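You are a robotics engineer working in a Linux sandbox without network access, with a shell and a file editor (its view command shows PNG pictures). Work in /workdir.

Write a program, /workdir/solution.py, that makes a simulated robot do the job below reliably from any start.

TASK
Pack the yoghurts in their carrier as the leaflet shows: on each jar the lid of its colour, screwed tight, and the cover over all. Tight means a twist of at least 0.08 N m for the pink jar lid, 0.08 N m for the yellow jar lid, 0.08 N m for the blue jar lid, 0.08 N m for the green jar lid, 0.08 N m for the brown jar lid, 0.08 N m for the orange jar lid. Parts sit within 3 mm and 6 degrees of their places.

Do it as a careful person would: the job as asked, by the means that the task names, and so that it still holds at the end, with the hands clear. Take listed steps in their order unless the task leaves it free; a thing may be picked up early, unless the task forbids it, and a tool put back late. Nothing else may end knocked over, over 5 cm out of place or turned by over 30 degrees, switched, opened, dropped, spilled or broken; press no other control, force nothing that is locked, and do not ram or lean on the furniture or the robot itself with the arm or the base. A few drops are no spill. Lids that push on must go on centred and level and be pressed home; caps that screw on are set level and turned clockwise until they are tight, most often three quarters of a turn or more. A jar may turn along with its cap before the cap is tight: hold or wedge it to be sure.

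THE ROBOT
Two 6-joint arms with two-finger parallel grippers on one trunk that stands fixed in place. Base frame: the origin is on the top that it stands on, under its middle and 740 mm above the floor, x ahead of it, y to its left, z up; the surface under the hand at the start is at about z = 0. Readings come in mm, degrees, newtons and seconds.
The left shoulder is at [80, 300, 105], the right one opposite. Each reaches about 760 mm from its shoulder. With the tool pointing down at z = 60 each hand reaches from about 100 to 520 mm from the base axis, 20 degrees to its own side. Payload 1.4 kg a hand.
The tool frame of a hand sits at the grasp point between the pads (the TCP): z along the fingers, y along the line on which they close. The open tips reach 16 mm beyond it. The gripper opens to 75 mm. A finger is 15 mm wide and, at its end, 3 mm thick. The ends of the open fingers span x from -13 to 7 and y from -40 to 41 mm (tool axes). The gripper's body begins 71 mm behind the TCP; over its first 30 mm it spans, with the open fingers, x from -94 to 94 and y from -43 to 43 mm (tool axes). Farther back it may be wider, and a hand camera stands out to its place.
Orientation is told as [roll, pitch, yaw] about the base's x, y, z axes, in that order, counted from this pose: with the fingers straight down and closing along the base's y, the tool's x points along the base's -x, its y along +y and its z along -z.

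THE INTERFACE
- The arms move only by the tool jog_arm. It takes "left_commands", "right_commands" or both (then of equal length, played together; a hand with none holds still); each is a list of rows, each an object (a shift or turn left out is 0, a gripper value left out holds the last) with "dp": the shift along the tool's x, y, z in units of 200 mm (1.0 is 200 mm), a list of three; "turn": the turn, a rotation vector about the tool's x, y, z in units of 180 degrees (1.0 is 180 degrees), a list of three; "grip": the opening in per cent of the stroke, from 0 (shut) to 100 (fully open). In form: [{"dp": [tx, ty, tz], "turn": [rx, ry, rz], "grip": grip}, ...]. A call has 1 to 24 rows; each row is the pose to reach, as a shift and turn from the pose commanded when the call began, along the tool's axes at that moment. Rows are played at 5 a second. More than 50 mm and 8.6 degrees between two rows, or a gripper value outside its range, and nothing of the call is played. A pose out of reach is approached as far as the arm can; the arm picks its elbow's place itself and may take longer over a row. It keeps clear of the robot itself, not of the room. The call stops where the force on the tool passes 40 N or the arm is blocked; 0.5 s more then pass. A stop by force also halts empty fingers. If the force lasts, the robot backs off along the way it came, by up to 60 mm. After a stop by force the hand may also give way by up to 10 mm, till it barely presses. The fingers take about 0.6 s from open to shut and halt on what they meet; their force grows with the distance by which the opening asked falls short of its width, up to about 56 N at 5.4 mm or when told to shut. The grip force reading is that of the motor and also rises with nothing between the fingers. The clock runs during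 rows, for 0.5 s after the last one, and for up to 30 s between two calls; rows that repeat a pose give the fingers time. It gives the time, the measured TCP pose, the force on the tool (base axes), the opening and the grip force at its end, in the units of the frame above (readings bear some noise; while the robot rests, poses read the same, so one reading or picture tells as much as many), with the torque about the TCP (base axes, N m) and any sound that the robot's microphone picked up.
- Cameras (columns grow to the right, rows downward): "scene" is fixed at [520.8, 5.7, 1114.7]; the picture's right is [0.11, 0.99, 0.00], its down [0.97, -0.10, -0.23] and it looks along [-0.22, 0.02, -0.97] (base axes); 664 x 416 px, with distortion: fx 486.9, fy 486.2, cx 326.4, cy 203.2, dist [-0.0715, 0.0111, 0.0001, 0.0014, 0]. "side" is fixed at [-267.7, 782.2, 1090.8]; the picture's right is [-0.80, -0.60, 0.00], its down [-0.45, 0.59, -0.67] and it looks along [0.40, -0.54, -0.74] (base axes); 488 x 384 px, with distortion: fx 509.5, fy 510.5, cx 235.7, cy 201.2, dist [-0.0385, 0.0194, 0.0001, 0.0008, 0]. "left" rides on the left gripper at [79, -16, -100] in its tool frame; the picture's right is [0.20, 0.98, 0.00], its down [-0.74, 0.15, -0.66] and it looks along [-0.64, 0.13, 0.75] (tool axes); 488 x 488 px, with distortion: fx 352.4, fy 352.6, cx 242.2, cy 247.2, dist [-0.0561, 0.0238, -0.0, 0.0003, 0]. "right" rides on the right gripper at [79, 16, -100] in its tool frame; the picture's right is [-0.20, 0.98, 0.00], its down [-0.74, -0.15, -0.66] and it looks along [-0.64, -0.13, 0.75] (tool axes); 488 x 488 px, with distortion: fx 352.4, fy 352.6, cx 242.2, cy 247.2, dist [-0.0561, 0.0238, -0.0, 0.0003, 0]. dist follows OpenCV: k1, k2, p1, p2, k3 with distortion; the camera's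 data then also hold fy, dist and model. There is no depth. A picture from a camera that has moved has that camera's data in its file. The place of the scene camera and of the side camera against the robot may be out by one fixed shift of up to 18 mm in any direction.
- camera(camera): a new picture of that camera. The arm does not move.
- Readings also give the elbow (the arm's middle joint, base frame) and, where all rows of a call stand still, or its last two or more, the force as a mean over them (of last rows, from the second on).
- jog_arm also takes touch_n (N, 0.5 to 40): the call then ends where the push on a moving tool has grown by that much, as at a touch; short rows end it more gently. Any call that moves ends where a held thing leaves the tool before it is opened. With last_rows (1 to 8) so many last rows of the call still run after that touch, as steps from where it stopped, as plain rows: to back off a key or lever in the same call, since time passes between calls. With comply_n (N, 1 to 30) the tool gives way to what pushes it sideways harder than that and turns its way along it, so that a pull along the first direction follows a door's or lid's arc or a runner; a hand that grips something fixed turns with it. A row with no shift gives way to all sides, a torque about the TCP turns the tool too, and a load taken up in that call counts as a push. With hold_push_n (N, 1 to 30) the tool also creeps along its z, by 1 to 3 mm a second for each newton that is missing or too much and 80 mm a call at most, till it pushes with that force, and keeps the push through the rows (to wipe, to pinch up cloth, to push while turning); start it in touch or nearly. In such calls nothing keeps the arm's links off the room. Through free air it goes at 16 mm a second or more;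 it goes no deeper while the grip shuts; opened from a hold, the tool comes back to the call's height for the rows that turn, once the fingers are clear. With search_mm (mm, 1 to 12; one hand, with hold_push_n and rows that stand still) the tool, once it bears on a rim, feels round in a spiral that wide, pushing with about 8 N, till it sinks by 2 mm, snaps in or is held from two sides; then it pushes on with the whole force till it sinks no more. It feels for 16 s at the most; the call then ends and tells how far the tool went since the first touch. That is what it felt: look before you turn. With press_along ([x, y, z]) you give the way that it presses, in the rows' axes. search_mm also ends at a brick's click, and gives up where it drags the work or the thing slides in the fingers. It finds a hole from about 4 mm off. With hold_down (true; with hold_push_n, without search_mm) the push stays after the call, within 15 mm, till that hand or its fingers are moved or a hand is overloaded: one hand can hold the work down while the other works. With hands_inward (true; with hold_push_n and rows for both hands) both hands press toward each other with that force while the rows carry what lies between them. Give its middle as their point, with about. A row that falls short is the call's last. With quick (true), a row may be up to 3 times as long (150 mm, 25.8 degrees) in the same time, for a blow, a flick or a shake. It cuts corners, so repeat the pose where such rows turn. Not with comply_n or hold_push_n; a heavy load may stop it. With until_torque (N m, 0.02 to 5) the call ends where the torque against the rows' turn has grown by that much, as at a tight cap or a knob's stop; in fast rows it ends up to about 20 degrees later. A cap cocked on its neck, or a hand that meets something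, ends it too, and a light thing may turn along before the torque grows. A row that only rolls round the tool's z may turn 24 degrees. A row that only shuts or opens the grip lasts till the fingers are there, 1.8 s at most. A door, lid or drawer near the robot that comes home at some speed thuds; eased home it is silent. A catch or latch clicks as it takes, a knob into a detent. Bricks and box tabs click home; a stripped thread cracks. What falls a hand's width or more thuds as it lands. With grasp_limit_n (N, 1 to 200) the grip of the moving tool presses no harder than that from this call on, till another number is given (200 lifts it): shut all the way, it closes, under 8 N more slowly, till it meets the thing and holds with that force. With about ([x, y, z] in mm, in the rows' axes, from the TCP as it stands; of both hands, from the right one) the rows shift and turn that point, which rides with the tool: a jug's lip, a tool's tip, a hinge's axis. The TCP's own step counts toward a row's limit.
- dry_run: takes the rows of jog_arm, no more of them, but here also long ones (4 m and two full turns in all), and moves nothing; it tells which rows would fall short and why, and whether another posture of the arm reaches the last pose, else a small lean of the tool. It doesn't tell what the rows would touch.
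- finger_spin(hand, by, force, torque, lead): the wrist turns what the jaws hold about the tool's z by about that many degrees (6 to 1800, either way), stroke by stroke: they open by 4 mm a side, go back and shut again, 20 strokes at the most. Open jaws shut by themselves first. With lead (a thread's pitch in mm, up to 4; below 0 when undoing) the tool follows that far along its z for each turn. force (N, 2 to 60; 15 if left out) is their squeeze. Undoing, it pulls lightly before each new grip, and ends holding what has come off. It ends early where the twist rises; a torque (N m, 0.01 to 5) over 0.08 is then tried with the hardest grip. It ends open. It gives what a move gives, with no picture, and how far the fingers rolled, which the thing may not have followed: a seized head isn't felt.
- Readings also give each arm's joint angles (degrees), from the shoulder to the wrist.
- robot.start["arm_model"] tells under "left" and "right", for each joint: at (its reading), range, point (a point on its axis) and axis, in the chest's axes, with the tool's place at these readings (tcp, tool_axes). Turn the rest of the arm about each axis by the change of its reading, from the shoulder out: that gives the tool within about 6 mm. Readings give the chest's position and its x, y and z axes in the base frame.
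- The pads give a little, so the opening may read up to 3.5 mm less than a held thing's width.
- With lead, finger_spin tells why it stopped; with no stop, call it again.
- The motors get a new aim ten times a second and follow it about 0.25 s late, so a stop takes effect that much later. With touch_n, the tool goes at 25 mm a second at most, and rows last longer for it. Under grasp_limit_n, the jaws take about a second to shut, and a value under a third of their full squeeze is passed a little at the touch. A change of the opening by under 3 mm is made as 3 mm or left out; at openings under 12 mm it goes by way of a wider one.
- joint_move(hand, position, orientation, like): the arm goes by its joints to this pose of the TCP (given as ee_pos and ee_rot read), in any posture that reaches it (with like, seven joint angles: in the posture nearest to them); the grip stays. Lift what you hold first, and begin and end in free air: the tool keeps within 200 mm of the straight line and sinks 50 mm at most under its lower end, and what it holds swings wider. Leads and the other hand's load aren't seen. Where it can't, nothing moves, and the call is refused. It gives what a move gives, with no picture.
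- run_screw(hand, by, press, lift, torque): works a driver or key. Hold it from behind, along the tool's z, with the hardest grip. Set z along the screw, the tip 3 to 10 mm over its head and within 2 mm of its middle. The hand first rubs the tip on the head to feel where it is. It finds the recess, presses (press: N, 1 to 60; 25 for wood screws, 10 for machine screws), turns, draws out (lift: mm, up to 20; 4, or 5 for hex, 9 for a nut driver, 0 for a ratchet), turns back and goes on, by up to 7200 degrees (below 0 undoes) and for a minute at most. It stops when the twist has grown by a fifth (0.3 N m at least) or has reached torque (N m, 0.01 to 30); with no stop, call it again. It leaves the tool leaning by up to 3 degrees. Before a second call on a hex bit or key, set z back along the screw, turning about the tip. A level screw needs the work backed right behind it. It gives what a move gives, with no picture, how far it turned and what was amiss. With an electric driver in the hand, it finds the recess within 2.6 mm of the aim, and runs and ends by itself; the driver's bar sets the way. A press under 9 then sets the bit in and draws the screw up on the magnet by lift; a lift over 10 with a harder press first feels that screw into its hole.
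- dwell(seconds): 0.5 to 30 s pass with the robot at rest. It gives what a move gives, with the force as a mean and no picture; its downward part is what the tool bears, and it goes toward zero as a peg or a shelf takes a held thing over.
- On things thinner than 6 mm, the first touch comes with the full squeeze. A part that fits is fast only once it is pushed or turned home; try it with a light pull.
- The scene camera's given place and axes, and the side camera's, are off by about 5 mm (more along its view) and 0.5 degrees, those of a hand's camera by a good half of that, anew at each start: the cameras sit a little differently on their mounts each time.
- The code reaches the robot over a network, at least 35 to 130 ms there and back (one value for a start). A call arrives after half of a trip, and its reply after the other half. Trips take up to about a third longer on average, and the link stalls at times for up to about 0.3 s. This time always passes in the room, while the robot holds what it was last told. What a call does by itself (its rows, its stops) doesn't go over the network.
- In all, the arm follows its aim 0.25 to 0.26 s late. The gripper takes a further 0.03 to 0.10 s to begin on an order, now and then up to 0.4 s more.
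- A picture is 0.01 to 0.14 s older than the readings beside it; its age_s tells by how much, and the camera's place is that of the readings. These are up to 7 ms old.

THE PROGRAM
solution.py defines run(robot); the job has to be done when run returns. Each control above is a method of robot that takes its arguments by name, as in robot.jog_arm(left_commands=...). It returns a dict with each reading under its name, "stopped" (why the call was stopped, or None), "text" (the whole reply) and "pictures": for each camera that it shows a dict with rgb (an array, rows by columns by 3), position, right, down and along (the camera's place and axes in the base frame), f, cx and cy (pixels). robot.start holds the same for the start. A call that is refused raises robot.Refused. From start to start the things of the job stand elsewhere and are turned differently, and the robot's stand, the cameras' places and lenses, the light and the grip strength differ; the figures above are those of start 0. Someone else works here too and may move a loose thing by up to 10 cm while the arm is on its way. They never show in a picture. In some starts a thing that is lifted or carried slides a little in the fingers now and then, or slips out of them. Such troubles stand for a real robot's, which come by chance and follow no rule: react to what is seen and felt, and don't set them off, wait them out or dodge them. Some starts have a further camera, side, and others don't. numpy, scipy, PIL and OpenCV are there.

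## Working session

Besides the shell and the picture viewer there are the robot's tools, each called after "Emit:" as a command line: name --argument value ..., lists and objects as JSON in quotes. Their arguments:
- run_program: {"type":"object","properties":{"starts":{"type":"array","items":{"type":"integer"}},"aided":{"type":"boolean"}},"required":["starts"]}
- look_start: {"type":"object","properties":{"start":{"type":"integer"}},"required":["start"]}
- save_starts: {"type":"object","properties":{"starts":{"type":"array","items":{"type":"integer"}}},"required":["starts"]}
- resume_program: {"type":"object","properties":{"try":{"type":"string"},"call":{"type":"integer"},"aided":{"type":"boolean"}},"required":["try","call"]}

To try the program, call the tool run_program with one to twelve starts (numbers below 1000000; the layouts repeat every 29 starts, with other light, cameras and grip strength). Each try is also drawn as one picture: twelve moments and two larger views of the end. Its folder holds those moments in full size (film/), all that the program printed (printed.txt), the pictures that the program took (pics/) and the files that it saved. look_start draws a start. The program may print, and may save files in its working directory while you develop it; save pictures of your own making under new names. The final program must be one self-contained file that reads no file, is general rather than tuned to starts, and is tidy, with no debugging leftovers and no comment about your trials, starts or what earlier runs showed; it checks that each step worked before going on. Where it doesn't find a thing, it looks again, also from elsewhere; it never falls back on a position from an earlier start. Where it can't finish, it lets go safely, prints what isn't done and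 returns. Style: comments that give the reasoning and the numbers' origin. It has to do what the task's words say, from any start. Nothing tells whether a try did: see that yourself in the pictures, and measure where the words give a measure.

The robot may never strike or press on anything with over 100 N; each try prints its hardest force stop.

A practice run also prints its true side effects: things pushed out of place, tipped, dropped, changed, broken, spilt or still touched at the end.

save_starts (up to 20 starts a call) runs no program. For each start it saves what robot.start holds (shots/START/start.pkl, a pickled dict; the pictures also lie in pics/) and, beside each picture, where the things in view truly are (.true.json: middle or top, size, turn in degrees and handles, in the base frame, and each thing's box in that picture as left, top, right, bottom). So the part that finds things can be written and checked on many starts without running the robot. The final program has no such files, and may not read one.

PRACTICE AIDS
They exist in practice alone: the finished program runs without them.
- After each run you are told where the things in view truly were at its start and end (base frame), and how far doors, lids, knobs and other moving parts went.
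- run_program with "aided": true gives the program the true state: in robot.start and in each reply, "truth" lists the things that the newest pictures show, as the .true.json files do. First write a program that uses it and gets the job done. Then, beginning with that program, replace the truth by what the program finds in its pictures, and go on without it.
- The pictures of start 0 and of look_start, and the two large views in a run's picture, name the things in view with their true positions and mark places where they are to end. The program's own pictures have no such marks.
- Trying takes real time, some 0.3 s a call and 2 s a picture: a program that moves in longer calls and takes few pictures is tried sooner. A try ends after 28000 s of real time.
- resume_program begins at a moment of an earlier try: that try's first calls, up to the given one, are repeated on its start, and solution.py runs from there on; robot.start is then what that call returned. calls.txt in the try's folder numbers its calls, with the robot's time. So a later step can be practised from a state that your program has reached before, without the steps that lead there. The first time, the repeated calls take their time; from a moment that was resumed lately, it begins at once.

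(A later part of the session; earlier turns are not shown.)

```bash
cd /workdir && cat src/75_track.py
```

```text
# ---------------------------------------------------------------- knowing where the things are

class Tracker(Observer):
    """Finds the things, and checks in every picture that they are still where they were."""

    def in_the_way(self, *but):
        """Prisms round the things that may hide something, a little lean so that they spare their own edges."""
        prisms = [prism for thing in self.room.things if thing.at is not None and thing not in but
                  for prism in thing.prisms(less=2.5)]
        return prisms + [prism for arm in self.arms if arm.held not in but for prism in arm.load_prisms(arm.q)]

    def survey(self):
        self.wake()
        views = self.calibrate_on_carrier()
        for view in self.sweep(self.table_cells(), earlier=list(views)):
            views.append(view)
            self.note_carrier(view, search=False)
        self.recalibrate(views)
        self.sightings.clear()
        self.room.board = see_board(views)
        self.room.leaflets, self.room.right_edge = see_leaflets(views, self.room.board), see_right_edge(views)
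        self.find([thing for thing in self.room.things if thing.at is None], views)

    def resting(self, thing, at):
        """A prior for a thing that seems to stand flat, or None. Only on the board's rim is a slight tilt real."""
        floor, to_rim = (value[0] for value in self.room.floor_under(at[None, :3, 3]))
        height = floor + {'jar': JAR_HALF[2], 'lid': LID_HALF, 'cover': COVER_HALF[2]}[thing.kind]
        if tilt(at) > (14 if to_rim > 36 else 8) or at[2, 3] > height + 14:
            return None
        spread = 2.5 if to_rim > 6 else 12
        return lambda poses: np.c_[np.degrees(poses[:, :2, 2]), (poses[:, 2, 3] - height) / spread]

    def track(self, thing, views):
        """Updates a loose thing's pose, if the last of these views shows it about where it was."""
        prisms = self.in_the_way(thing)
        at, share = refit(thing, thing.at, views, self.resting(thing, thing.at), prisms)
        if share > .45:
            thing.at, thing.doubted = thing.alike(at, thing.at), False
        return share > .45

    def packed(self):
        return [thing for thing in self.room.things if thing.seat is not None]

    def laden_outline(self, at, view):
        """What is packed hides some of the carrier's edges, but has edges of its own."""
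        parts = [edges for thing in self.packed() for edges in moved_edges(outline_of(thing), at, thing.seat, view)]
        for edges in parts:
            edges.weight *= .5
        return carrier_outline(at, view) + parts

    def put_carrier(self, at):
        self.carrier.at = at
        for thing in self.packed():
            thing.at = at @ thing.seat

    def track_carrier(self, view):
        """Refines the carrier's pose from whatever shows of it, and tells whether nothing speaks against it.

        From one posture to the next an arm finds it within 1.5 mm and half a degree of the same place."""
        arm = view.arm
        self.put_carrier(arm.landmark)
        at, support = snap(arm.landmark, [view], self.laden_outline, (7, 5, 3, 2, 2),
                           staying_near(arm.landmark, 1.5, .5), self.in_the_way(self.carrier))
        on_steps, seen = support[0]
        if on_steps < .45 * (seen - 15):
            return False
        self.put_carrier(at)
        arm.landmark = arm.landmark @ twist(untwist(inv(arm.landmark) @ at) * on_steps / (on_steps + 100))
        return True

    def search_carrier(self, view):
        """Looks for the carrier anywhere in a view, and tells whether it is there."""
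        others = self.in_the_way(self.carrier, *self.packed())
        at = see_carrier(view, view.arm.landmark, True, outline=self.laden_outline, prisms=lambda at: others + [
            prism for thing in self.packed() for prism in thing.prisms(at @ thing.seat, 2.5)])
        if at is None:
            return False
        moved = untwist(inv(view.arm.landmark) @ at)
        if norm(moved[:2]) > 3 or abs(moved[5]) > 1:
            for arm in self.arms:
                arm.landmark = arm.landmark @ shift(*moved[:2]) @ turn(2, moved[5])
        self.put_carrier(view.arm.landmark)
        return True

    def track_held(self, view):
        """Updates the pose of the held lid or jar in the hand, where it may have slid or swung between the pads."""
        arm, thing = view.arm, view.arm.held
        across, play = (thing.side_held(arm.grip), 1.5) if arm.holds_squarely else (arm.grip[1, :3], 8)

        def colour_at(grips, loops):
            return np.array(loops[thing.kind].overlap(loop_pose(thing, view.tool @ grips), view, thing.colour))

        def size(grips):
            return (norm(arm.grip[:3, 3] - view.eye[:3, 3]) / norm(grips[..., :3, 3] - view.eye[:3, 3])) ** 2

        def fit(grip, reaches):
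            def between_pads(poses):
                now = inv(view.tool) @ poses
                return np.c_[now[:, 1, 3] / 1.5, np.degrees(now[:, 1, :3] - across) / play,
                             (now[:, :3, 3] - grip[:3, 3]) / 5, np.degrees(now[:, :3, 2] - grip[:3, 2]) / 5]

            at, share = refit(thing, view.tool @ grip, [view], between_pads, reaches=reaches, held=True)
            grip = inv(view.tool) @ at
            shown, coloured = colour_at(grip, SIDES) + 300 * shows_mouth(thing, at, view)
            return share * coloured / (shown + 30) * min(size(grip), 1), grip

        worth, grip = fit(arm.grip, (3, 2, 1.5, 1, 1))
        if worth < .65:
            slips = np.array(combinations(*[np.arange(-21, 22, 3)] * 2, np.arange(-40, 41, 8)))
            grips = shift(slips[0], 0, slips[1]) @ pose(p=arm.grip[:3, 3]) @ turn(1, slips[2]) @ pose(arm.grip[:3, :3])
            gain = size(grips) * ([-.5, 1] @ (colour_at(grips, SIDES) + colour_at(grips, LOOPS)))
            gain -= [1, 1, .25] @ slips ** 2 / 12
            worth += .03
            for count in range(24):
                best = np.argmax(gain)
                gain[[1, 1, .2] @ (slips - slips[:, [best]]) ** 2 < 50] = -np.inf
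                worth, grip = max((worth, grip), fit(grips[best], (4, 3, 2, 1, 1)), key=lambda fit: fit[0])
                if worth > .72 - count / 200:
                    break
        if norm(untwist(inv(grip) @ arm.grip)[:5]) > 3:         # the prior has held it back
            worth, grip = max((worth - .05, grip), fit(grip, (3, 2, 1, 1)), key=lambda fit: fit[0])
        if worth > .5:
            arm.grip = thing.alike(grip, arm.grip)
        return worth > .5

    def track_cover(self, view, guess, swing_axis=None):
        """The pose of the cover over the carrier, or None. The guess rests on the other arm's calibration, and
        the cover may have swung between that arm's pads."""
        def fit(start):
            at, support = snap(start, [view], hovering_outline(self.carrier.at), (10, 7, 4, 2.5, 1.5, 1.5),
                               staying_near(start, 4, 1.5), self.in_the_way(self.cover))
            return support[0, 0] / (support[0, 1] + 6), at

        share, at = fit(guess)
        if share < .65 and swing_axis is not None:
            swings = swing_axis @ shift(*combinations((-10, 0, 10), [0], (0, 7))) @ turn(1, np.c_[[-12, -6, 0, 6, 12]])
            fits = [fit(start) for start in (swings @ inv(swing_axis) @ guess).reshape(-1, 4, 4)]
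            share, at = max([(share + .05, at)] + fits, key=lambda fit: fit[0])
        return at if share > .45 else None

    def notice(self, view):
        """Doubts the things that should show plainly in this view and don't."""
        for thing in self.room.things if self.room.board is not None else ():
            if thing.at is None or thing.seat is not None or thing.doubted or thing.doubts > 1:
                continue
            if norm(thing.at[:3, 3] - view.at[:3, 3]) > 400:
                continue
            prisms = self.in_the_way(thing)
            if thing.kind in LOOPS:
                at, loop = loop_pose(thing, thing.at), LOOPS[thing.kind]
                shown, coloured = loop.overlap(at, view, thing.colour)
                plain = shown > 450 and not hidden(view, carry(at, loop.ring[::4]), prisms).any()
                gone = plain and coloured < .2 * shown
            else:
                outline = cover_outline if thing is self.cover else carrier_outline
                on_steps, seen = snap(thing.at, [view], outline, (5, 3, 1.5), level_prior(2), prisms)[1][0]
                gone = seen > (50 if thing is self.cover else 120) and on_steps < .4 * seen
            if gone:
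                thing.doubt()

    def look_closely(self, place, thing, unlike=(), arm=None):
        """A view of a thing at a place, from a side unlike the given camera positions, by this arm if it can."""
        large = thing.kind not in LOOPS
        points = sunflower(12) * 125 + np.outer(np.resize([-45, 45], 12), UP) if large else sunflower(12) * 42
        points = place + np.r_[np.zeros((1, 3)), points]
        axis = UP if thing.at is None else thing.at[:3, 2]
        options = []
        for candidate in self.free_arms():
            q, cost = self.viewpoints(candidate, [place], (260, 310, 360) if large else (180, 215, 250, 300, 360))
            if len(q):
                shows, way = self.in_sight(candidate, q, points, [thing])
                cost += 10 * (1 - shows.mean(1)) + (norm(way[:, 0]) / (260 if large else 170)) ** 2
                cost += 4 * crowding(np.sin(np.radians(angle_between(way[:, 0], axis))), .7)
                cost += sum(3 * crowding(angle_between(way[:, 0], camera - place), 45) for camera in unlike)
                options.append((candidate, q, cost + (norm(q - candidate.q) / 200) ** 2 + 2 * (candidate is not arm)))
        for option in sorted(options, key=lambda option: option[2].min()):
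            view = self.look_from(*option)
            if view:
                return [view]
        return []

    def look_twice(self, place, thing, arm=None):
        views = self.look_closely(place, thing, arm=arm)
        return views + self.look_closely(place, thing, [view.at[:3, 3] for view in views], arm)

    def weigh_mouth(self, jar, at, views):
        """The pose with the mouth at the end that the looks so far speak for. A close look can outweigh them all."""
        jar.evidence = min(jar.evidence + mouth_up(jar.colour, loop_pose(jar, at), views), .18)
        at, jar.evidence = at if jar.evidence >= 0 else upended(at), abs(jar.evidence)
        return at

    def accept(self, thing, worth, at, views):
        if worth <= .35:
            return False
        if thing is not self.cover:
            views = best_views(views, at[:3, 3], thing.colour)
        if thing.kind == 'jar':
            along = 0 if thing.at is None else thing.at[:3, 2] @ at[:3, 2]
            if abs(along) < .85:
                thing.evidence = .06 * (tilt(at) < 65)
            at = self.weigh_mouth(thing, upended(at) if along <= -.85 else at, views)
        thing.at = at
        self.track(thing, views)
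        thing.doubted = worth < .5
        return True

    def identify(self, things, views):
        """Finds these things in the views. Places that have a missing colour but no clear shape get a closer look."""
        if self.cover in things:
            self.accept(self.cover, *see_cover(views, self.room, self.carrier.at), views[-1:])
        unclear = []
        for colour in POCKETS:
            pair = self.lids[colour], self.jars[colour]

            def missing():
                return [thing for thing in pair if thing in things and thing.at is None]

            def known():
                return [thing for thing in pair if thing.at is not None]

            for place in colour_places(views, colour, self.room, known) if missing() else ():
                worth, at, thing = max(((*find_pot(thing, place, views), thing) for thing in missing()),
                                       key=lambda fit: fit[0])
                if not self.accept(thing, worth, at, views):
                    unclear.append((place, pair))
                if not missing():
                    break
        for place, pair in unclear:
            missing = [thing for thing in pair if thing in things and thing.at is None]
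            close = self.look_twice(place, missing[0]) if missing else []
            known = [thing for thing in pair if thing.at is not None]
            for place in colour_places(close, pair[0].colour, self.room, lambda: known):
                worth, at, thing = max(((*find_pot(thing, place, close), thing) for thing in missing),
                                       key=lambda fit: fit[0])
                if self.accept(thing, worth, at, close):
                    break

    def find(self, things, views=(), near=None):
        """Looks for things: in the given views, near a place, and then all over the table, twice."""
        for thing in things:
            thing.at, thing.doubted = None, False
        cells = self.table_cells()
        areas = [cells, cells] if near is None else [cells[norm((cells - near)[:, :2]) < 150], cells, cells]
        views = list(views)
        while True:
            if views:
                self.identify([thing for thing in things if thing.at is None], views)
            if not areas or all(thing.at is not None for thing in things):
                return
            views = list(self.sweep(areas.pop(0), 2.))

    def find_carrier_again(self):
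        tried, self.carrier.doubted = [], False
        for way in 0, 0, 100, 100, 100:
            place = self.carrier.at[:3, 3] + way * rot(2, 120 * len(tried))[:, 0]
            for view in self.look_closely(place, self.carrier, tried):
                if self.search_carrier(view):
                    return
                tried.append(view.at[:3, 3])
        raise Trouble('the carrier was not found again')

    def locate(self, thing, arm=None, unlike=()):
        """Makes sure of a loose thing's pose by looking at it anew, and gives the views that show it."""
        for _ in range(2):
            if thing.at is None:
                self.find([thing])
            if thing.at is None:
                break
            before = thing.at
            views = self.look_closely(before[:3, 3], thing, unlike, arm)
            sure = views and not thing.doubted and (thing.kind != 'jar' or tilt(before) < 30)
            if sure and self.track(thing, views) and norm(untwist(inv(before) @ thing.at)) < 9:
                return views
            views += self.look_closely(before[:3, 3], thing, [view.at[:3, 3] for view in views], arm)
            if views:
                fit = fit_cover(before, views) if thing is self.cover else find_pot(thing, before[:3, 3], views)
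                if self.accept(thing, *fit, views):
                    thing.doubted = False
                    thing.doubts *= norm((thing.at - before)[:3, 3]) < 15
                    return views
            self.find([thing], views, before[:3, 3])
            if thing.at is not None and norm((thing.at - before)[:3, 3]) < 10:          # it is just hard to see
                thing.doubted = False
                return views
        thing.losses += 1
        raise Trouble(f'the {thing.name} was not found')

    def review(self):
        """Looks after the things that are in doubt."""
        for thing in self.room.things:
            if thing.doubted and thing is self.carrier:
                self.find_carrier_again()
            elif thing.doubted and thing.at is not None:
                self.locate(thing)
```

```bash
cd /workdir && cat src/60_plan.py
```

```text
# ---------------------------------------------------------------- choosing grasps and regrasps

STANDOFF = 55.                                  # a hand comes and goes along its fingers, from and to this far back
LID_TIGHT, LID_LOOSE = 32.5, 37.                # the height of a lid's middle over its jar's, as measured
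JAR_SEAT = POCKET_FLOOR + JAR_HALF[2]
REGRASP = 2.                                    # what setting a thing down and taking it anew costs
MAKESHIFT = REGRASP + 2.                        # and so with a grasp that is askew or shallow


def by_the_tips(pitch, depth):
    """Tool poses, pitched about the closing line, that have the origin between the pads and the tips' lowest
    corner so far below it."""
    angle = np.radians(pitch)
    return turn(1, pitch) @ pose(DOWN) @ shift(-1.5, 0, (depth - 5.5 * abs(np.sin(angle))) / np.cos(angle) - 16)


class Grasps:
    """The ways to hold a kind of thing: tool poses in its frame, each of which may be turned by its period."""

    def __init__(self, poses, costs, opening, force):
        self.poses, self.costs, self.opening, self.force = poses, costs, opening, force


def jar_grasps():
    """By two flat sides, at any pitch. High up the fingers clear the carrier; near the middle the weight twists
    least. The camera should see the band from the side."""
    pitch, height = combinations(np.arange(-135, 136, 15), (16, 4))
    poses = shift(z=height) @ turn(1, pitch) @ pose(DOWN)
    sideways = abs(unit(carry(poses, np.array([[79., 0, -100]]))[:, 0] - BAND_Z * UP)[:, 0])
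    costs = 1.5 * crowding(sideways, .55) + np.sin(np.radians(pitch)) ** 2 * (.6 + height / 50)
    return Grasps(poses, costs, 68., 45.)


def lid_grasps():
    pitch = np.arange(-60, 41, 10)
    return Grasps(by_the_tips(pitch, 5.5), (pitch / 45) ** 2, 66., 15.)


def cover_grasps():
    """Across the bar or along it, pitched no more than leaves the camera and the fingers over the cover's top."""
    pitch, yaw = combinations(np.arange(-42, 31, 6), (0, 90))
    return Grasps(COVER_BAR.at @ turn(2, yaw) @ by_the_tips(pitch, 7.5), (pitch / 45) ** 2 + yaw / 200, 75., 30.)


def makeshift_jar_grasps():
    """Askew to its sides, over its corners, anywhere along it or by the tips only: the pads' friction holds it."""
    roll, skew, pitch, height, back = combinations(np.arange(-30, 46, 15), np.arange(-24, 25, 12),
                                                   np.arange(-150, 151, 15), (16, 4, -10, -22), (0, 9))
    poses = shift(z=height) @ turn(2, roll) @ turn(0, skew) @ turn(1, pitch) @ pose(DOWN) @ shift(z=-back)
    play = gaps(place_balls(poses, hand_balls(1, FULL_OPENING)), SHAPES['jar']).min(1)
    costs = (2 * crowding(play, 12) + (skew / 24) ** 2 + .5 * abs(np.sin(np.radians(2 * roll))) +
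             (height / 30) ** 2 + back / 12)
    return Grasps(poses[play > 4], costs[play > 4], FULL_OPENING, 30.)


def makeshift_lid_grasps():
    """In finer steps, and askew by less than the 18 degrees of its diagonal, over which it would flip."""
    yaw, skew, pitch = combinations((0, 7.5), np.arange(-12, 13, 6), np.arange(-70, 71, 5))
    poses = turn(2, yaw) @ turn(0, skew) @ by_the_tips(pitch, 5.5)
    return Grasps(poses, (pitch / 50) ** 2 + (skew / 12) ** 2, 66., 15.)


GRASPS = {'jar': jar_grasps(), 'lid': lid_grasps(), 'cover': cover_grasps()}
MAKESHIFTS = {'jar': makeshift_jar_grasps(), 'lid': makeshift_lid_grasps(), 'cover': GRASPS['cover']}


def opening_for(thing, grip):
    return (GRASPS if thing.askew(grip) < 5 else MAKESHIFTS)[thing.kind].opening


def seat_of(thing):
    """Where a thing belongs, in the carrier's frame."""
    if thing.kind == 'cover':
        return shift(z=LEDGE + COVER_HALF[2])
    return shift(*POCKETS[thing.colour], JAR_SEAT + (LID_TIGHT if thing.kind == 'lid' else 0))


def variants(thing, places, grasps):
    """Tool poses by place, grasp and turn of the thing."""
    turns = turn(2, np.arange(0, 360, PERIODS[thing.kind]))
    return places[:, None, None] @ (turns @ grasps[:, None])


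# How high over its seat each kind is lined up: a centimetre over the carrier, the jar's mouth or the lids.
HOVER = {'jar': 41., 'lid': 22., 'cover': 68.}
BACKING_OUT = (0, 0), (0, 25), (0, STANDOFF)


def way_costs(room, arm, thing, tools, stations, opening):
    """How awkward each tool pose is, with the stations (so far up and back) on the way to it; inf if it won't do."""
    flat = tools.reshape(-1, 4, 4)
    costs, alive = np.zeros(len(flat)), np.flatnonzero(flat[:, 2, 2] < -.45)
    for up, back in stations:
        q = arm.solve(shift(z=up) @ flat[alive] @ shift(z=-back))
        gap = room.clearance(arm, q, opening, ignore=[thing], grasping=True)
        costs[alive] = np.maximum(costs[alive], 3 * crowding(gap, 14) + 1.5 * crowding(arm.slack(q), 9))
        alive = alive[gap > 1.5]
    result = np.full(len(flat), np.inf)
    result[alive] = costs[alive]
    return result.reshape(tools.shape[:-2])


def stroke_steps(costs):
    """For each turn of a lid's grasp, by how many further steps it can be turned clockwise."""
    ahead = np.array([np.roll(costs, k, -1) < 2 for k in range(1, 13)])
    return np.cumprod(ahead, 0).sum(0)


def seat_costs(room, arm, thing, seat, grasps):
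    """Costs by grasp and turn of packing a thing. A stretched arm has little reach left for corrections. A lid must
    be turned by a sixth at least before it is let go, and fingers that slant a lot hold too little of it."""
    tools = variants(thing, seat[None], grasps)[0]
    hover = HOVER[thing.kind]
    costs = way_costs(room, arm, thing, tools, (*BACKING_OUT, (hover / 2, 0), (hover + 4, 0)),
                      62. if thing.kind == 'jar' else GRASPS[thing.kind].opening)
    costs += 3 * crowding(np.nan_to_num(arm.solve(shift(z=hover) @ tools)[..., 2] - STRAIGHTEST), 22)
    if thing.kind == 'lid':
        steps = stroke_steps(way_costs(room, arm, thing, tools, BACKING_OUT, GRASPS['lid'].opening))
        costs += np.where(steps >= 4, 2 * crowding(steps, 10), np.inf)
        costs += 3 * (np.maximum(180 - tilt(tools) - 38, 0) / 12) ** 2
    return costs


def free_places(room, thing):
    """Poses in which the thing could rest on the board or the table, at a number of well spread spots."""
    spots = np.array(combinations(np.arange(165., 520, 12.5), np.arange(-380., 381, 12.5), [0.])).T
    spots = spots[np.all([norm((spots - arm.base)[:, :2]) > 190 for arm in room.arms], 0)]
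    spots[:, 2], to_rim = room.floor_under(spots)
    others = room.fixtures() + [prism for other in room.things if other is not thing and other.at is not None
                                for prism in other.prisms()]
    radius = {'jar': 46, 'lid': 26, 'cover': 75}[thing.kind]
    space = np.min([prism.distance(spots + 8 * UP) for prism in others], 0) - radius
    good = (space > 15) & (to_rim > radius) & ((spots[:, 2] > 0) | (thing.kind != 'cover'))
    spots, worth, chosen = spots[good], np.minimum(space[good], 70), []
    while len(chosen) < 22 and worth.max(initial=0) > 0:
        chosen.append(spots[np.argmax(worth)])
        worth[norm(spots - chosen[-1]) < 55] = 0
    if thing.kind == 'jar':
        rests = np.r_[shift(z=JAR_HALF[2]) @ turn(2, np.arange(0, 90, 18)),
                      shift(z=JAR_HALF[0]) @ turn(2, np.arange(0, 360, 24)) @ turn(1, 90),
                      shift(z=JAR_HALF[2]) @ turn(2, [0, 45]) @ turn(1, 180)]
    else:
        rests = shift(z=[LID_HALF]) if thing.kind == 'lid' else shift(z=COVER_HALF[2]) @ turn(2, np.arange(0, 180, 15))
    places = (pose(p=np.reshape(chosen, (-1, 1, 3))) @ rests).reshape(-1, 4, 4)
    return places[gaps(place_balls(places, BALLS[thing.kind]), others).min(1, initial=AMPLE) > 12]


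class Plan:
    """The cheapest way for a thing to its seat, by up to two stops on the table. A jar that lies or leans has to be
    stood up in steps, and what one arm can take only the other may be able to pack.

    Without a seat, the thing only has to get away from a place. After a setback, chance shuffles the costs."""

    def __init__(self, room, thing, seat, setbacks=0, away_from=(0, 0, 1000)):
        self.room, self.thing, self.seat, self.away_from = room, thing, seat, away_from
        self.grasps = GRASPS[thing.kind]
        self.random, self.doubt = np.random.default_rng(setbacks), min(.6 * setbacks, 3)
        self.places = self.values = self.by_stop = None
        self.direct = np.full((len(room.arms), len(self.grasps.poses)), np.inf)
        if seat is not None:
            self.direct = np.array([seat_costs(room, arm, thing, seat, self.grasps.poses).min(-1) for arm in room.arms])

    def costs(self, arm, places, grasps, opening):
        return way_costs(self.room, arm, self.thing, variants(self.thing, places, grasps), BACKING_OUT, opening)

    def shuffled(self, costs):
        return costs + self.doubt * self.random.random(costs.shape)

    def weigh_stops(self):
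        """What remains to be paid after each possible stop, and for each arm and grasp by way of the best one."""
        if self.places is None:
            self.places = free_places(self.room, self.thing)
            costs = np.array([self.costs(arm, self.places, self.grasps.poses, self.grasps.opening).min(-1)
                              for arm in self.room.arms])
            onward = self.direct
            for _ in range(2):
                if self.seat is None:
                    onward = 8 * crowding(norm(self.places[:, :3, 3] - self.away_from), 300)[:, None]
                    self.values = (costs + onward).min((0, 2))
                else:
                    self.values = (costs + (onward + self.grasps.costs)[:, None]).min((0, 2)) + REGRASP
                self.values += 2 * REGRASP * (tilt(self.places) > 135)      # on its head only for want of a choice
                self.by_stop = (costs + self.values[:, None]).min(1, initial=np.inf)
                onward = np.minimum(self.direct, self.by_stop)

    def stop_costs(self, arm, grip):
        """Costs by stop and turn for a thing in this grip. A stop that leads nowhere still beats none."""
        self.weigh_stops()
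        costs = self.costs(arm, self.places, inv(grip)[None], opening_for(self.thing, grip))[:, 0]
        return costs + np.minimum(self.values, 50)[:, None]

    def costs_here(self, grasps):
        """Costs by arm, grasp and turn of taking the thing where it lies. What is like a failed try costs more."""
        arms, tools = self.room.arms, variants(self.thing, self.thing.at[None], grasps.poses)[0]
        costs = np.array([way_costs(self.room, arm, self.thing, tools, BACKING_OUT, grasps.opening) for arm in arms])
        for arm, tool in self.thing.tried:
            unlike = ((tools - tool)[..., :3, :] / [.6, .6, .6, 30]) ** 2
            costs[arms.index(arm)] += 1.5 * np.exp(-unlike.sum((-1, -2)))
        return costs + grasps.costs[:, None]

    def cheapest(self, costs, grasps):
        """The few cheapest choices: cost, arm and grasp."""
        costs = self.shuffled(costs)
        order = np.unravel_index(np.argsort(costs, None)[:min(np.isfinite(costs).sum(), 15)], costs.shape)
        period = PERIODS[self.thing.kind]
        return [(costs[k, grasp, turned], self.room.arms[k], turn(2, period * turned) @ grasps.poses[grasp])
                for k, grasp, turned in zip(*order)]

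    def pick(self):
        """The arm and its grasp, or None."""
        here = self.costs_here(self.grasps)
        total = here + self.direct[..., None]
        if total.min() > here.min() + REGRASP + .5:
            self.weigh_stops()
            total = here + np.minimum(self.direct, self.by_stop)[..., None]
        choices = self.cheapest(total, self.grasps)
        if total.min() + self.doubt > MAKESHIFT + 1:
            makeshifts = MAKESHIFTS[self.thing.kind]
            choices += [(cost + MAKESHIFT - REGRASP + self.best_stop(arm, inv(grasp))[0], arm, grasp)
                        for cost, arm, grasp in self.cheapest(self.costs_here(makeshifts), makeshifts)]
        for cost, arm, grasp in sorted(choices, key=lambda choice: choice[0]):
            if np.isfinite(cost) and (norm(self.thing.at[:2, 3] - arm.base[:2]) > 260 or arm.would_go(
                    self.thing.at @ grasp @ shift(z=[-STANDOFF, -25, 3]), opening_for(self.thing, inv(grasp)))):
                return arm, grasp
        return None

    def best_stop(self, arm, grip):
        """The cost and the pose of the best stop for a thing in this grip. If it is so askew, or has swung so far in
        the fingers, that it can't be set down flat anywhere, it is set on an edge, from which it settles."""
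        square = self.thing.squared(grip)
        swung = pose(p=square[:3, 3]) @ turn(1, [12, -12, 24, -24]) @ pose(square[:3, :3])
        for flat in grip, square, *swung:
            costs, off = self.shuffled(self.stop_costs(arm, flat)), norm(untwist(inv(flat) @ grip)[3:])
            if np.isfinite(costs).any() and off < 31:
                stop, turned = np.unravel_index(np.argmin(costs), costs.shape)
                at = self.places[stop] @ turn(2, PERIODS[self.thing.kind] * turned) @ inv(flat) @ grip
                edge = SHAPES[self.thing.kind][0].half[0] * np.sin(np.radians(off))
                return costs.min() + off / 4, shift(z=edge) @ at
        return np.inf, None

    def place(self, arm, may_pack=True):
        """Whether the held thing goes to its seat, and the pose that it is to get, which is None if there is none."""
        cost, at = np.inf, None
        if may_pack and self.seat is not None:
            costs = self.shuffled(seat_costs(self.room, arm, self.thing, self.seat, inv(arm.grip)[None])[0])
            cost, at = costs.min(), self.seat @ turn(2, PERIODS[self.thing.kind] * np.argmin(costs))
        if cost > REGRASP + .5 + self.doubt:
            stop_cost, stop = self.best_stop(arm, arm.grip)
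            if stop_cost <= cost:
                return False, stop
        return True, at
```

```bash
cd /workdir && cat src/80_pack.py
```

```text
# ---------------------------------------------------------------- doing the job

RIM = {'jar': 30., 'lid': 10.5, 'cover': 10.}   # how high over its seat each kind stands if it misses the opening
ENTRY = {'jar': 18., 'lid': 0., 'cover': -4.}   # the height first aimed at: the soft arm then pushes with 5 N at most
STUCK = {'jar': 25., 'lid': 7.5, 'cover': 4.}   # a lid that has gone over the neck rests on the thread, at 4.5
STALL = .15                                     # N m; a stroke stops when the torque has grown by this much
FIRM = .17                                      # N m; the 0.08 that the task asks for, plus the wrist's own friction
THREAD = 455.                                   # as measured, a lid gets tight after so many degrees
POCKET_PLAY = 4.5                               # and its jar then turns along by so many, until the pocket stops it
STROKE = np.arange(3.75, 180, 7.5)              # the turns of a stroke's rows; the first step also takes up the lag
EMPTY = 6.                                      # fingers closer than this hold nothing


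def thread_height(lid):
    return max(1 - lid.turned / THREAD, 0) * (LID_LOOSE - LID_TIGHT)


def succeeds(step, *arguments):
    """A fit to a useless picture can also fail in the arithmetic, and that is a setback like any other."""
    try:
        step(*arguments)
    except (Trouble, ArithmeticError, LookupError, ValueError, cv2.error) as trouble:
        print(trouble)
        return False
    return True


class Packer(Tracker):
    """Brings each thing to its seat, looking before every step and checking after it."""

    def seat(self, thing):
        return self.carrier.at @ seat_of(thing)

    def height(self, arm):
        """How high over its seat the held thing is."""
        return (inv(self.seat(arm.held)) @ arm.tool @ arm.grip)[2, 3]

    def is_seated(self, thing, at):
        """A jar that is not home is off by a centimetre or more, and one on its head shows its band that much too
        low. If the cover is not home, a corner of it stands that much too high."""
        off = inv(self.seat(thing)) @ at
        if thing is self.cover:
            return norm(off[:2, 3]) < 7 and off[2, 3] + abs(off[2, :2]) @ COVER_HALF[:2] < 6
        return norm(off[:2, 3]) < 8 and abs(off[2, 3]) < 6 and tilt(off) < 8

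    def check_surroundings(self, place):
        for thing in self.room.things:
            if thing.doubted and thing.at is not None and min(p.distance(place) for p in thing.prisms()) < 170:
                raise Trouble(f'the {thing.name} is not where it was')

    def check_carrier(self, view):
        if not self.track_carrier(view):
            self.carrier.doubt()
        if self.carrier.doubted:
            raise Trouble('the carrier is not where it was')

    def holder(self, thing):
        return next((arm for arm in self.arms if arm.held is thing), None)

    def check_hold(self, arm, squarely=True):
        """A thing that was taken askew, or has slid to its neck, can still be carried and set down."""
        thing = arm.held
        if arm.width < EMPTY:
            raise Trouble(f'the {thing.name} is not in the hand')
        if not arm.holds_squarely and squarely:
            raise Trouble(f'the {thing.name} is not held squarely')
        if arm.holds_squarely and thing.askew(arm.grip) > 4:
            arm.grip = thing.squared(arm.grip)

    def release(self, arm, opening):
        thing, at = arm.held, arm.tool @ arm.grip
        arm.set_opening(opening)
        arm.held, thing.at = None, at

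    def shut(self, arm, thing):
        grip = inv(arm.tool) @ thing.at
        arm.set_opening(0, grasp_limit_n=GRASPS[thing.kind].force)
        arm.held, arm.grip, thing.at = thing, shift(y=-grip[1, 3]) @ grip, None         # shutting has centred it
        if not arm.holds_squarely and (thing.askew(grip) < 5 or arm.width < 44):
            self.release(arm, opening_for(thing, grip))
            thing.doubted = thing.seat is None
            raise Trouble(f'the fingers did not shut on the {thing.name} as they should')
        self.check_hold(arm, False)

    def grasp(self, arm, thing, grasp):
        """Takes the hand from the standoff to its grasp and shuts it there. The last look may have shown that there
        is less room than was planned for, and then the grasp gives way a little."""
        aside, back, pitch = changes = combinations((0, -3, 3), (0, 2), (0, -5, 5))
        tools = thing.at @ grasp @ shift(0, aside, -back) @ turn(1, pitch)
        costs = way_costs(self.room, arm, thing, tools, BACKING_OUT[:2], opening_for(thing, inv(grasp)))
        if np.isinf(costs.min()):
            raise Trouble(f'the way to the {thing.name} is not free')
        arm.steer(tools[np.argmin(costs + 1.2 * np.count_nonzero(changes, 0))])
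        self.shut(arm, thing)

    def take(self, arm, thing, grasp, views):
        self.travel(arm, arm.solve(thing.at @ grasp @ shift(z=-STANDOFF)), opening_for(thing, inv(grasp)))
        for leeway in 10, 5:
            before, views = thing.at, views + [self.shoot(arm)]
            if not self.track(thing, views) or norm((thing.at - before)[:3, 3]) > leeway:
                thing.doubt()
            if thing.kind == 'jar':
                thing.at = self.weigh_mouth(thing, thing.at, views[-1:])
                thing.doubted |= tilt(inv(before) @ thing.at) > 90
            self.check_surroundings(before[:3, 3])
            arm.steer(thing.at @ grasp @ shift(z=-30), 4)
        self.grasp(arm, thing, grasp)
        if thing is self.cover:
            arm.nudge(z=50, step=8)
        else:
            arm.nudge(z=12, step=6)
            arm.straight(arm.forward(arm.q_aim) @ shift(z=12 - STANDOFF))
        view = self.look_at_load(arm)
        if view and thing.kind == 'jar':
            arm.grip = inv(view.tool) @ self.weigh_mouth(thing, view.tool @ arm.grip, [view])

    def look_at_load(self, arm):
        """Gives the view, if it shows the held lid or jar well."""
        self.check_hold(arm, False)
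        view = None if arm.has_cover else self.shoot(arm)
        return view if view and self.track_held(view) else None

    def let_go(self, arm, opening):
        """Eases the strain in the soft arm first, or the hand would jump as it opens."""
        arm.held.doubts = 0
        arm.straight(arm.tool)
        self.release(arm, opening)
        arm.straight(arm.tool @ shift(z=-STANDOFF))

    def set_down(self, arm, at):
        thing = arm.held
        self.travel(arm, arm.solve(shift(z=8) @ at @ inv(arm.grip) @ shift(z=10 - STANDOFF)))
        self.look_at_load(arm)
        self.check_surroundings(at[:3, 3])
        arm.steer(shift(z=14) @ at @ inv(arm.grip))
        arm.nudge(z=-24 if thing.kind == 'jar' else -20, step=5)        # a jar's weight has to leave the arm too
        self.let_go(arm, opening_for(thing, arm.grip))
        thing.at = at

    def watch_cover(self, holder, guess):
        """The cover fills the picture of the hand that holds it, so the other arm looks at it and the carrier,
        from another side in each attempt. Once the cover is down it hides the carrier."""
        watcher = next(arm for arm in self.arms if arm is not holder)
        seat = self.seat(self.cover)[:3, 3]
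        views = [] if watcher.parked else [self.shoot(watcher)]
        for _ in range(3):
            if not views:
                views = self.look_closely(seat + 15 * UP, self.cover, self.watched_from, watcher)
                self.watched_from += [view.at[:3, 3] for view in views]
            if views:
                if guess[2, 3] > seat[2] + 40:
                    self.check_carrier(views[0])
                at = self.track_cover(views.pop(), guess, holder.tool if holder.held else None)
                if at is not None:
                    return at
        raise Trouble('the cover was not seen over the carrier')

    def look_at_work(self, arm):
        """One picture shows both the held thing and the carrier, so that the errors of the arm that takes it cancel."""
        self.check_hold(arm)
        if arm.has_cover:
            arm.grip = inv(arm.tool) @ self.watch_cover(arm, arm.tool @ arm.grip)
        else:
            view = self.shoot(arm)
            self.track_held(view)
            self.check_carrier(view)

    def over_seat(self, arm, turned, height):
        """The tool's pose when it holds its thing so high over the seat, and turned so far against it."""
        return self.seat(arm.held) @ shift(z=height) @ turn(2, turned) @ inv(arm.grip)

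    def approach(self, arm, turned):
        """Brings the held thing over its seat, with a look at the carrier from a safe height first."""
        hover = HOVER[arm.held.kind]
        lookouts = raised(arm.solve(self.over_seat(arm, turned, hover)), np.arange(2, 24, 2))
        good = (altitude(arm, lookouts, arm.load()) > SAFE_HEIGHT + 4) & (arm.slack(lookouts) > 0)
        self.travel(arm, lookouts[np.argmax(good)])
        self.look_at_work(arm)
        self.move(arm, arm.solve(self.over_seat(arm, turned, hover)))
        self.line_up(arm, turned, hover)

    def line_up(self, arm, turned, height):
        """What is left after this is small enough to be put right on the way down."""
        for _ in range(3):
            arm.settle(self.over_seat(arm, turned, height))
            self.look_at_work(arm)
            off = untwist(inv(self.over_seat(arm, turned, height) @ arm.grip) @ arm.tool @ arm.grip)
            if norm(off[:2]) < 3 and norm(off[3:]) < 2:
                return

    def sink(self, arm, turned, height):
        arm.glide([self.over_seat(arm, turned, z) for z in np.linspace(self.height(arm), height, 4)])

    def feel_round(self, arm):
        """Rubs the thing round on the rim. The circles are wide, as friction keeps it some 5 mm behind its aim."""
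        share = np.arange(1, 49) / 48
        radius, way = 10 * np.sin(np.pi * share), 4 * 2 * np.pi * share
        middle = pose(p=(arm.tool @ arm.grip)[:3, 3])
        moves = shift(radius * np.cos(way), radius * np.sin(way)) @ turn(2, .25 * radius * np.sin(2.5 * way))
        q = arm.solve(middle @ moves @ inv(middle) @ arm.forward(arm.q_aim))
        if np.isfinite(q).all():
            arm.follow_rows(arm.clamp(q))

    def insert(self, arm, turned):
        thing = arm.held
        self.sink(arm, turned, ENTRY[thing.kind])
        if self.height(arm) > STUCK[thing.kind]:
            self.feel_round(arm)
        if self.height(arm) > STUCK[thing.kind] and not arm.has_cover:
            raise Trouble(f'the {thing.name} stands on the rim')

    def seat_jar(self, arm, turned):
        """A jar that is more than half way in can't go astray, and is let go even if the grip holds it a bit askew."""
        jar = arm.held
        self.insert(arm, turned)
        arm.nudge(z=-self.height(arm) - 6, step=5)
        if self.height(arm) > 12:               # it may have slid down in the fingers
            self.look_at_work(arm)
        if self.height(arm) > 12:
            raise Trouble(f'the {jar.name} sticks in its pocket')
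        self.let_go(arm, 62)
        view = self.shoot(arm)
        self.track_carrier(view)
        jar.at = self.seat(jar) @ turn(2, turned)
        if refit(jar, jar.at, [view], staying_near(jar.at, 1.5, 1), self.in_the_way(jar), (3, 2, 1))[1] < .4:
            jar.doubted = True
            raise Trouble(f'the {jar.name} is not seen in its pocket')
        jar.seat = seat_of(jar)

    def seat_cover(self, arm, turned):
        self.insert(arm, turned)
        self.look_at_work(arm)
        if not self.is_seated(self.cover, arm.tool @ arm.grip):
            self.feel_round(arm)
            self.look_at_work(arm)
        if not self.is_seated(self.cover, arm.tool @ arm.grip):
            raise Trouble('the cover is not down on the carrier')
        self.let_go(arm, FULL_OPENING)
        self.cover.at = self.watch_cover(arm, self.cover.at)
        if not self.is_seated(self.cover, self.cover.at):
            raise Trouble('the cover did not stay down')
        self.cover.seat = seat_of(self.cover)

    def arc(self, arm, lid, start, angles):
        """Joint angles that take the tool from a pose clockwise round a lid's axis, as far as there is room."""
        seat = self.seat(lid)
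        tools = seat @ turn(2, -angles) @ inv(seat) @ start
        q = arm.solve(tools)
        gap = self.room.clearance(arm, q, GRASPS['lid'].opening, ignore=[lid, self.jars[lid.colour]])
        return q[np.cumprod((gap > 0) & (arm.slack(arm.solve(tools @ shift(z=-STANDOFF))) > -1)) > 0]

    def stroke(self, arm):
        """The rows of a clockwise stroke. It aims 3 mm low, to push lightly and to follow the lid down its thread."""
        seat = self.seat(arm.held)
        start = inv(seat) @ arm.tool
        start[:3, 3] -= (*(start @ arm.grip)[:2, 3], 3)
        return self.arc(arm, arm.held, seat @ start, STROKE)

    def swing_back(self, arm):
        """Opens the fingers, goes back round the lid and takes it again."""
        lid, grasp = arm.held, inv(arm.grip)
        middle = inv(self.seat(lid)) @ arm.tool @ arm.grip
        expected = thread_height(lid)
        lid.at = self.seat(lid) @ shift(z=np.clip(middle[2, 3], expected - 2, expected + 2)) @ turn(2, heading(middle))
        q = self.arc(arm, lid, lid.at @ grasp, -STROKE[STROKE < 60 + max(THREAD - lid.turned, 0)])
        arm.held = None
        arm.set_opening(GRASPS['lid'].opening)
        if len(q) < 4:
            raise Trouble(f'there is no room to turn the {lid.name}')
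        lid.at = lid.at @ turn(2, STROKE[len(q) - 1])
        arm.follow_rows(q)
        arm.steer(lid.at @ grasp, 2.5)
        self.shut(arm, lid)

    def tighten(self, arm):
        """Turns the lid until it resists firmly at the end of two strokes in a row. The wrist's friction can feign a
        stop, so only short strokes that run to their end count. They can't harm the thread, as the pads slip at about
        0.25 N m. A lid that resists well before the thread's end has to do so again in a fresh grip."""
        lid, firm, stopped = arm.held, 0, None
        for _ in range(30):
            short = stopped or firm
            if len(self.stroke(arm)) < (2 if short else 4) or firm == 2:
                self.swing_back(arm)
            q, before = self.stroke(arm), arm.tool
            if len(q) < 2:
                break
            stopped = arm.play(q[[0, 1, 1]]) if short else arm.play(q, until_torque=STALL)
            lid.turned += wrap(-heading(arm.tool @ inv(before)) - 90, 360) + 90
            self.check_hold(arm)
            firm = firm + 1 if not stopped and arm.reading('wrist_torque')[2] > FIRM else 0
            if firm > (1 if lid.turned > THREAD - 30 else 3):
                lid.tight, seat = True, self.seat(lid)
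                arm.straight(seat @ turn(2, POCKET_PLAY) @ inv(seat) @ arm.tool)        # squares the jar again
                return self.let_go(arm, GRASPS['lid'].opening)
            if lid.turned > 2 * THREAD:
                lid.seat, lid.turned = None, 0.
                raise Trouble(f'the {lid.name} does not catch on its thread')
        raise Trouble(f'the {lid.name} does not get tight')

    def seat_lid(self, arm, turned):
        self.insert(arm, turned)
        arm.held.seat = seat_of(arm.held)
        self.tighten(arm)

    def regrip_lid(self, lid):
        """Takes a lid that is on its jar in the way that allows the longest stroke."""
        options, grasps = [], GRASPS['lid']
        for arm in self.arms:
            costs = way_costs(self.room, arm, lid, variants(lid, self.seat(lid)[None], grasps.poses)[0], BACKING_OUT,
                              grasps.opening)
            costs += grasps.costs[:, None] + 4 * crowding(stroke_steps(costs), 12) + arm.parked
            grasp, turned = np.unravel_index(np.argmin(costs), costs.shape)
            options.append((costs.min(), arm, variants(lid, pose()[None], grasps.poses)[0, grasp, turned]))
        _, arm, grasp = min(options, key=lambda option: option[0])
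        self.travel(arm, arm.solve(self.seat(lid) @ grasp @ shift(z=-STANDOFF)), grasps.opening)
        self.check_carrier(self.shoot(arm))
        lid.at = self.seat(lid) @ shift(z=thread_height(lid))
        self.grasp(arm, lid, grasp)
        return arm

    def fetch(self, plan):
        """Takes a thing from where it lies, after a look by the arm that is to take it and from another side."""
        thing = plan.thing
        arm, grasp = plan.pick() or (None, None)
        camera = [] if arm is None else [(thing.at @ grasp @ shift(z=-STANDOFF) @ told_eye(arm.side))[:3, 3]]
        views = self.locate(thing, arm, camera)
        choice = plan.pick()
        if choice is not None:
            thing.tried.append((choice[0], thing.at @ choice[1]))
            self.take(choice[0], thing, choice[1], views)
            thing.tried.clear()
        return choice and choice[0]

    def deliver(self, arm, plan, may_pack):
        thing, (packs, at) = arm.held, plan.place(arm, may_pack and arm.holds_squarely)
        if at is None:
            raise Trouble(f'there is no place for the {thing.name}')
        if not packs:
            return self.set_down(arm, at)
        turned = heading(inv(self.seat(thing)) @ at)
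        self.approach(arm, turned)
        {'jar': self.seat_jar, 'lid': self.seat_lid, 'cover': self.seat_cover}[thing.kind](arm, turned)

    def make_room(self, thing, setbacks):
        """Sets aside a loose thing without which this one could be taken."""
        loose = [other for other in self.room.things if other not in (thing, self.carrier) and other.seat is None
                 and other.at is not None and norm((other.at - thing.at)[:3, 3]) < 260]
        for other in sorted(loose, key=lambda other: norm((other.at - thing.at)[:3, 3])):
            at, other.at = other.at, None
            helps = Plan(self.room, thing, self.seat(thing)).pick()
            other.at = at
            plan = Plan(self.room, other, None, setbacks, thing.at[:3, 3])
            if helps and plan.pick() and self.fetch(plan):
                return self.deliver(self.holder(other), plan, False)
        raise Trouble(f'there is no way to take the {thing.name}')

    def empty_hands(self, setbacks, but=None):
        for arm in self.arms:
            if arm.held not in (None, but):
                self.deliver(arm, Plan(self.room, arm.held, None, setbacks), False)

    def back_off(self, arm):
        """After trouble the hand rises. It first lets go of a lid that is on its thread, which would take the jar
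        along, and opens if it has lost its load."""
        thing = arm.held
        if thing and thing.seat is not None:
            self.release(arm, GRASPS[thing.kind].opening)
        elif thing:
            arm.set_opening(0, grasp_limit_n=GRASPS[thing.kind].force)
            if arm.width < EMPTY:
                self.release(arm, 40)
                thing.at[2, 3], thing.doubted, thing.evidence = min(thing.at[2, 3], 60), True, 0.
        start, shares = arm.tool, np.array([.3, .6, 1])
        if altitude(arm, arm.q, arm.load()) < SAFE_HEIGHT:
            for up, back in ([(68, 0)] if arm.has_cover else []) + (
                    [(40, 0), (25, 20), (0, 40)] if arm.held else [(0, 45), (20, 25), (30, 0)]):
                q = arm.solve(shift(z=up * shares) @ start @ shift(z=-back * shares))
                if (arm.slack(q) > 0).all():
                    return arm.play(arm.rows_along([arm.q_aim, arm.solve(start), *q], 12))

    def persist(self, step, done, attempts):
        """Repeats a step, which is told the number of setbacks so far, until something is done."""
        setbacks = 0
        for _ in range(attempts):
            if not done() and not succeeds(step, setbacks):
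                setbacks += 1
                for arm in self.arms:
                    succeeds(self.back_off, arm)

    def advance(self, thing, setbacks):
        """Does whatever comes next on a thing's way into the carrier."""
        self.review()
        self.empty_hands(setbacks, but=thing)
        if thing.seat is not None:
            return self.tighten(self.regrip_lid(thing))
        arm = self.holder(thing)
        if not arm and thing.at is None:
            self.locate(thing)
        if not arm and thing.kind != 'lid' and self.is_seated(thing, thing.at):
            thing.seat = seat_of(thing)
            return
        plan = Plan(self.room, thing, self.seat(thing), setbacks)
        thing.misses = thing.misses + 1 if arm else 0
        arm = arm or self.fetch(plan)
        if not arm:
            return self.make_room(thing, setbacks)
        self.deliver(arm, plan, thing.misses < (6 if arm.has_cover else 3))        # then a fresh grip may help

    def pack(self, thing):
        thing.losses = 0
        self.persist(lambda setbacks: self.advance(thing, setbacks), lambda: thing.done or thing.losses > 1, 14)
        self.carrier.doubts = 0

    def pack_all(self):
        """In the leaflet's order: the jars, their lids, the cover. What fails gets a second chance before the next
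        stage, as it may be easier once its neighbours are gone."""
        for stage in self.jars, self.lids:
            for thing in 2 * list(stage.values()):
                if not thing.done and (stage is self.jars or self.jars[thing.colour].done):
                    self.pack(thing)
        if all(lid.done for lid in self.lids.values()):
            self.pack(self.cover)

    def finish(self):
        """Leaves the hands empty and out of the way."""
        self.persist(self.empty_hands, lambda: len(self.free_arms()) == len(self.arms), 6)
        for arm in self.free_arms():
            self.persist(lambda _: self.park(arm), lambda: arm.parked, 3)


def run(robot):
    packer = Packer(robot)
    packer.persist(lambda _: packer.survey(), lambda: packer.room.board is not None, 2)
    if packer.room.board is not None:
        packer.pack_all()
    packer.finish()
    undone = [thing.name for thing in (*packer.jars.values(), *packer.lids.values(), packer.cover) if not thing.done]
    print('Not done: ' + ', '.join(undone) if undone else 'All is packed.')
```

```bash
cd /workdir && cat tl.py && grep -n "def lightness" -A12 src/40_view.py && grep -n "def likeness" -A14 src/40_view.py && grep -n "class Edges" -A25 src/40_view.py && cat src/00_head.py
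```

```text
from dl import *
S=pickle.load(open('/workdir/top0.pkl','rb'))+pickle.load(open('/workdir/top1.pkl','rb'))
P=Packer(FakeRobot(pickle.load(open('/workdir/shots/0/start.pkl','rb')))); BY={t.name:t for t in P.room.things}
def load(s):
    a=P.arms[s['side']=='right']; a.__dict__.update(s['arm']); a.held=a.held and BY[a.held]; P.link.readings[a.name+'_gripper_width']=s['opening']
    v=View(a,dict(s['pic'],rgb=cv2.imdecode(s['pic']['rgb'],1))); v.k=s['k']; v.blockers=a.trunk(v.q_read+a.offsets); P.room.board=s['floor']
    return v,BY[s['name']],[Prism(*x) for x in s['prisms']]
126:    def lightness(self):
127-        """High on white things only, whatever the exposure: the log of the weakest colour."""
128-        return self.cached('lightness', lambda: np.log(self.smooth.min(2) + 20))
129-
130-    @property
131-    def tint(self):
132-        """The logs of red and of blue over green: zero on white, and much the same in light and shade."""
133-        def make():
134-            logs = np.log(self.smooth + 4)
135-            return logs[..., ::2] - logs[..., 1:2]
136-        return self.cached('tint', make)
137-
138-    @property
142:    def likeness(self, pixels):
143-        """1 where the picture looks as it does at these pixels, in colour and lightness."""
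144-        logs = self.cached('logs', lambda: np.log(self.smooth + 10))
145-        look = np.round(20 * np.median(sample(logs, pixels), 0)) / 20
146-        return self.cached(tuple(look), lambda: np.exp(-5 * ((logs - look) ** 2).sum(2)))
147-
148-    def sort_colours(self):
149-        away = {key: off_line(self.tint, *ends) for key, ends in TINTS.items()}
150-        # A colour that is cut off may truly be stronger: orange, for one, looks yellow without all of its red.
151-        lacking = self.glaring[..., ::2] - self.glaring[..., 1:2]
152-        cut = lacking.any(2)
153-        for key, more in itertools.product(POCKETS, (.12, .25)):
154-            tints = self.tint[cut] + more * lacking[cut]
155-            away[key][cut] = np.minimum(away[key][cut], off_line(tints, *TINTS[key]) + .2 * more)
156-        # Orange under a sheen has the tint of brown, but brown is darker than most of a picture.
187:class Edges:
188-    """Points on edges of a shape, in its own frame, with each edge's direction and a way toward the side on which
189-    the image is high. A step of less than `least` in the image counts as no edge.
190-
191-    With `sharp`, any change of colour in the picture counts as a step as long as the image is high beside it."""
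192-
193-    def __init__(self, points, along, inward, image, least, weight=1., sharp=False):
194-        self.points, self.along, self.inward = points, along, inward
195-        self.image, self.least, self.weight, self.sharp = image, least, weight, sharp
196-
197-
198-def hidden(view, points, prisms):
199-    """Which points lie behind one of the prisms. Each line of sight is probed where it passes the prism."""
200-    way, length = unit(view.at[:3, 3] - points), norm(view.at[:3, 3] - points)
201-    result = np.zeros(len(points), bool)
202-    for prism in [*prisms, *view.blockers]:
203-        offset, size = prism.at[:3, 3] - points, norm(prism.half)
204-        along = (offset * way).sum(1)
205-        near = np.flatnonzero((norm(offset - along[:, None] * way) < size) & (along > -size) & ~result)
206-        if len(near):
207-            steps = np.clip(along[near, None] + np.linspace(-size, size, 19), 4, length[near, None])
208-            result[near] = (prism.distance(points[near, None] + way[near, None] * steps[..., None]) < 1.5).any(1)
209-    return result
210-
211-
212-def seek_edges(view, at, edges, reach, prisms):
"""Packs six yoghurt jars into their carrier as the leaflet shows, screws each one's lid on and puts the cover over all.

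The arms are soft and truly stand some millimetres and degrees off their readings, and the fixed cameras are too
coarse for pockets with a millimetre of play. So the program goes by the hand cameras alone:

1. It calibrates both arms on the carrier, and looks the table over for the jars, the lids and the cover.
2. For each thing it plans a grasp from which the thing can be packed, if need be by way of stops on the table.
3. It looks again just before it grasps, sees how the thing sits in the fingers, and lines it up with its seat from
   a picture that shows both.
4. It checks each step by the opening, the height reached, the torque or a picture. After a setback it backs off,
   looks for whatever is in doubt, and plans anew.
"""
```

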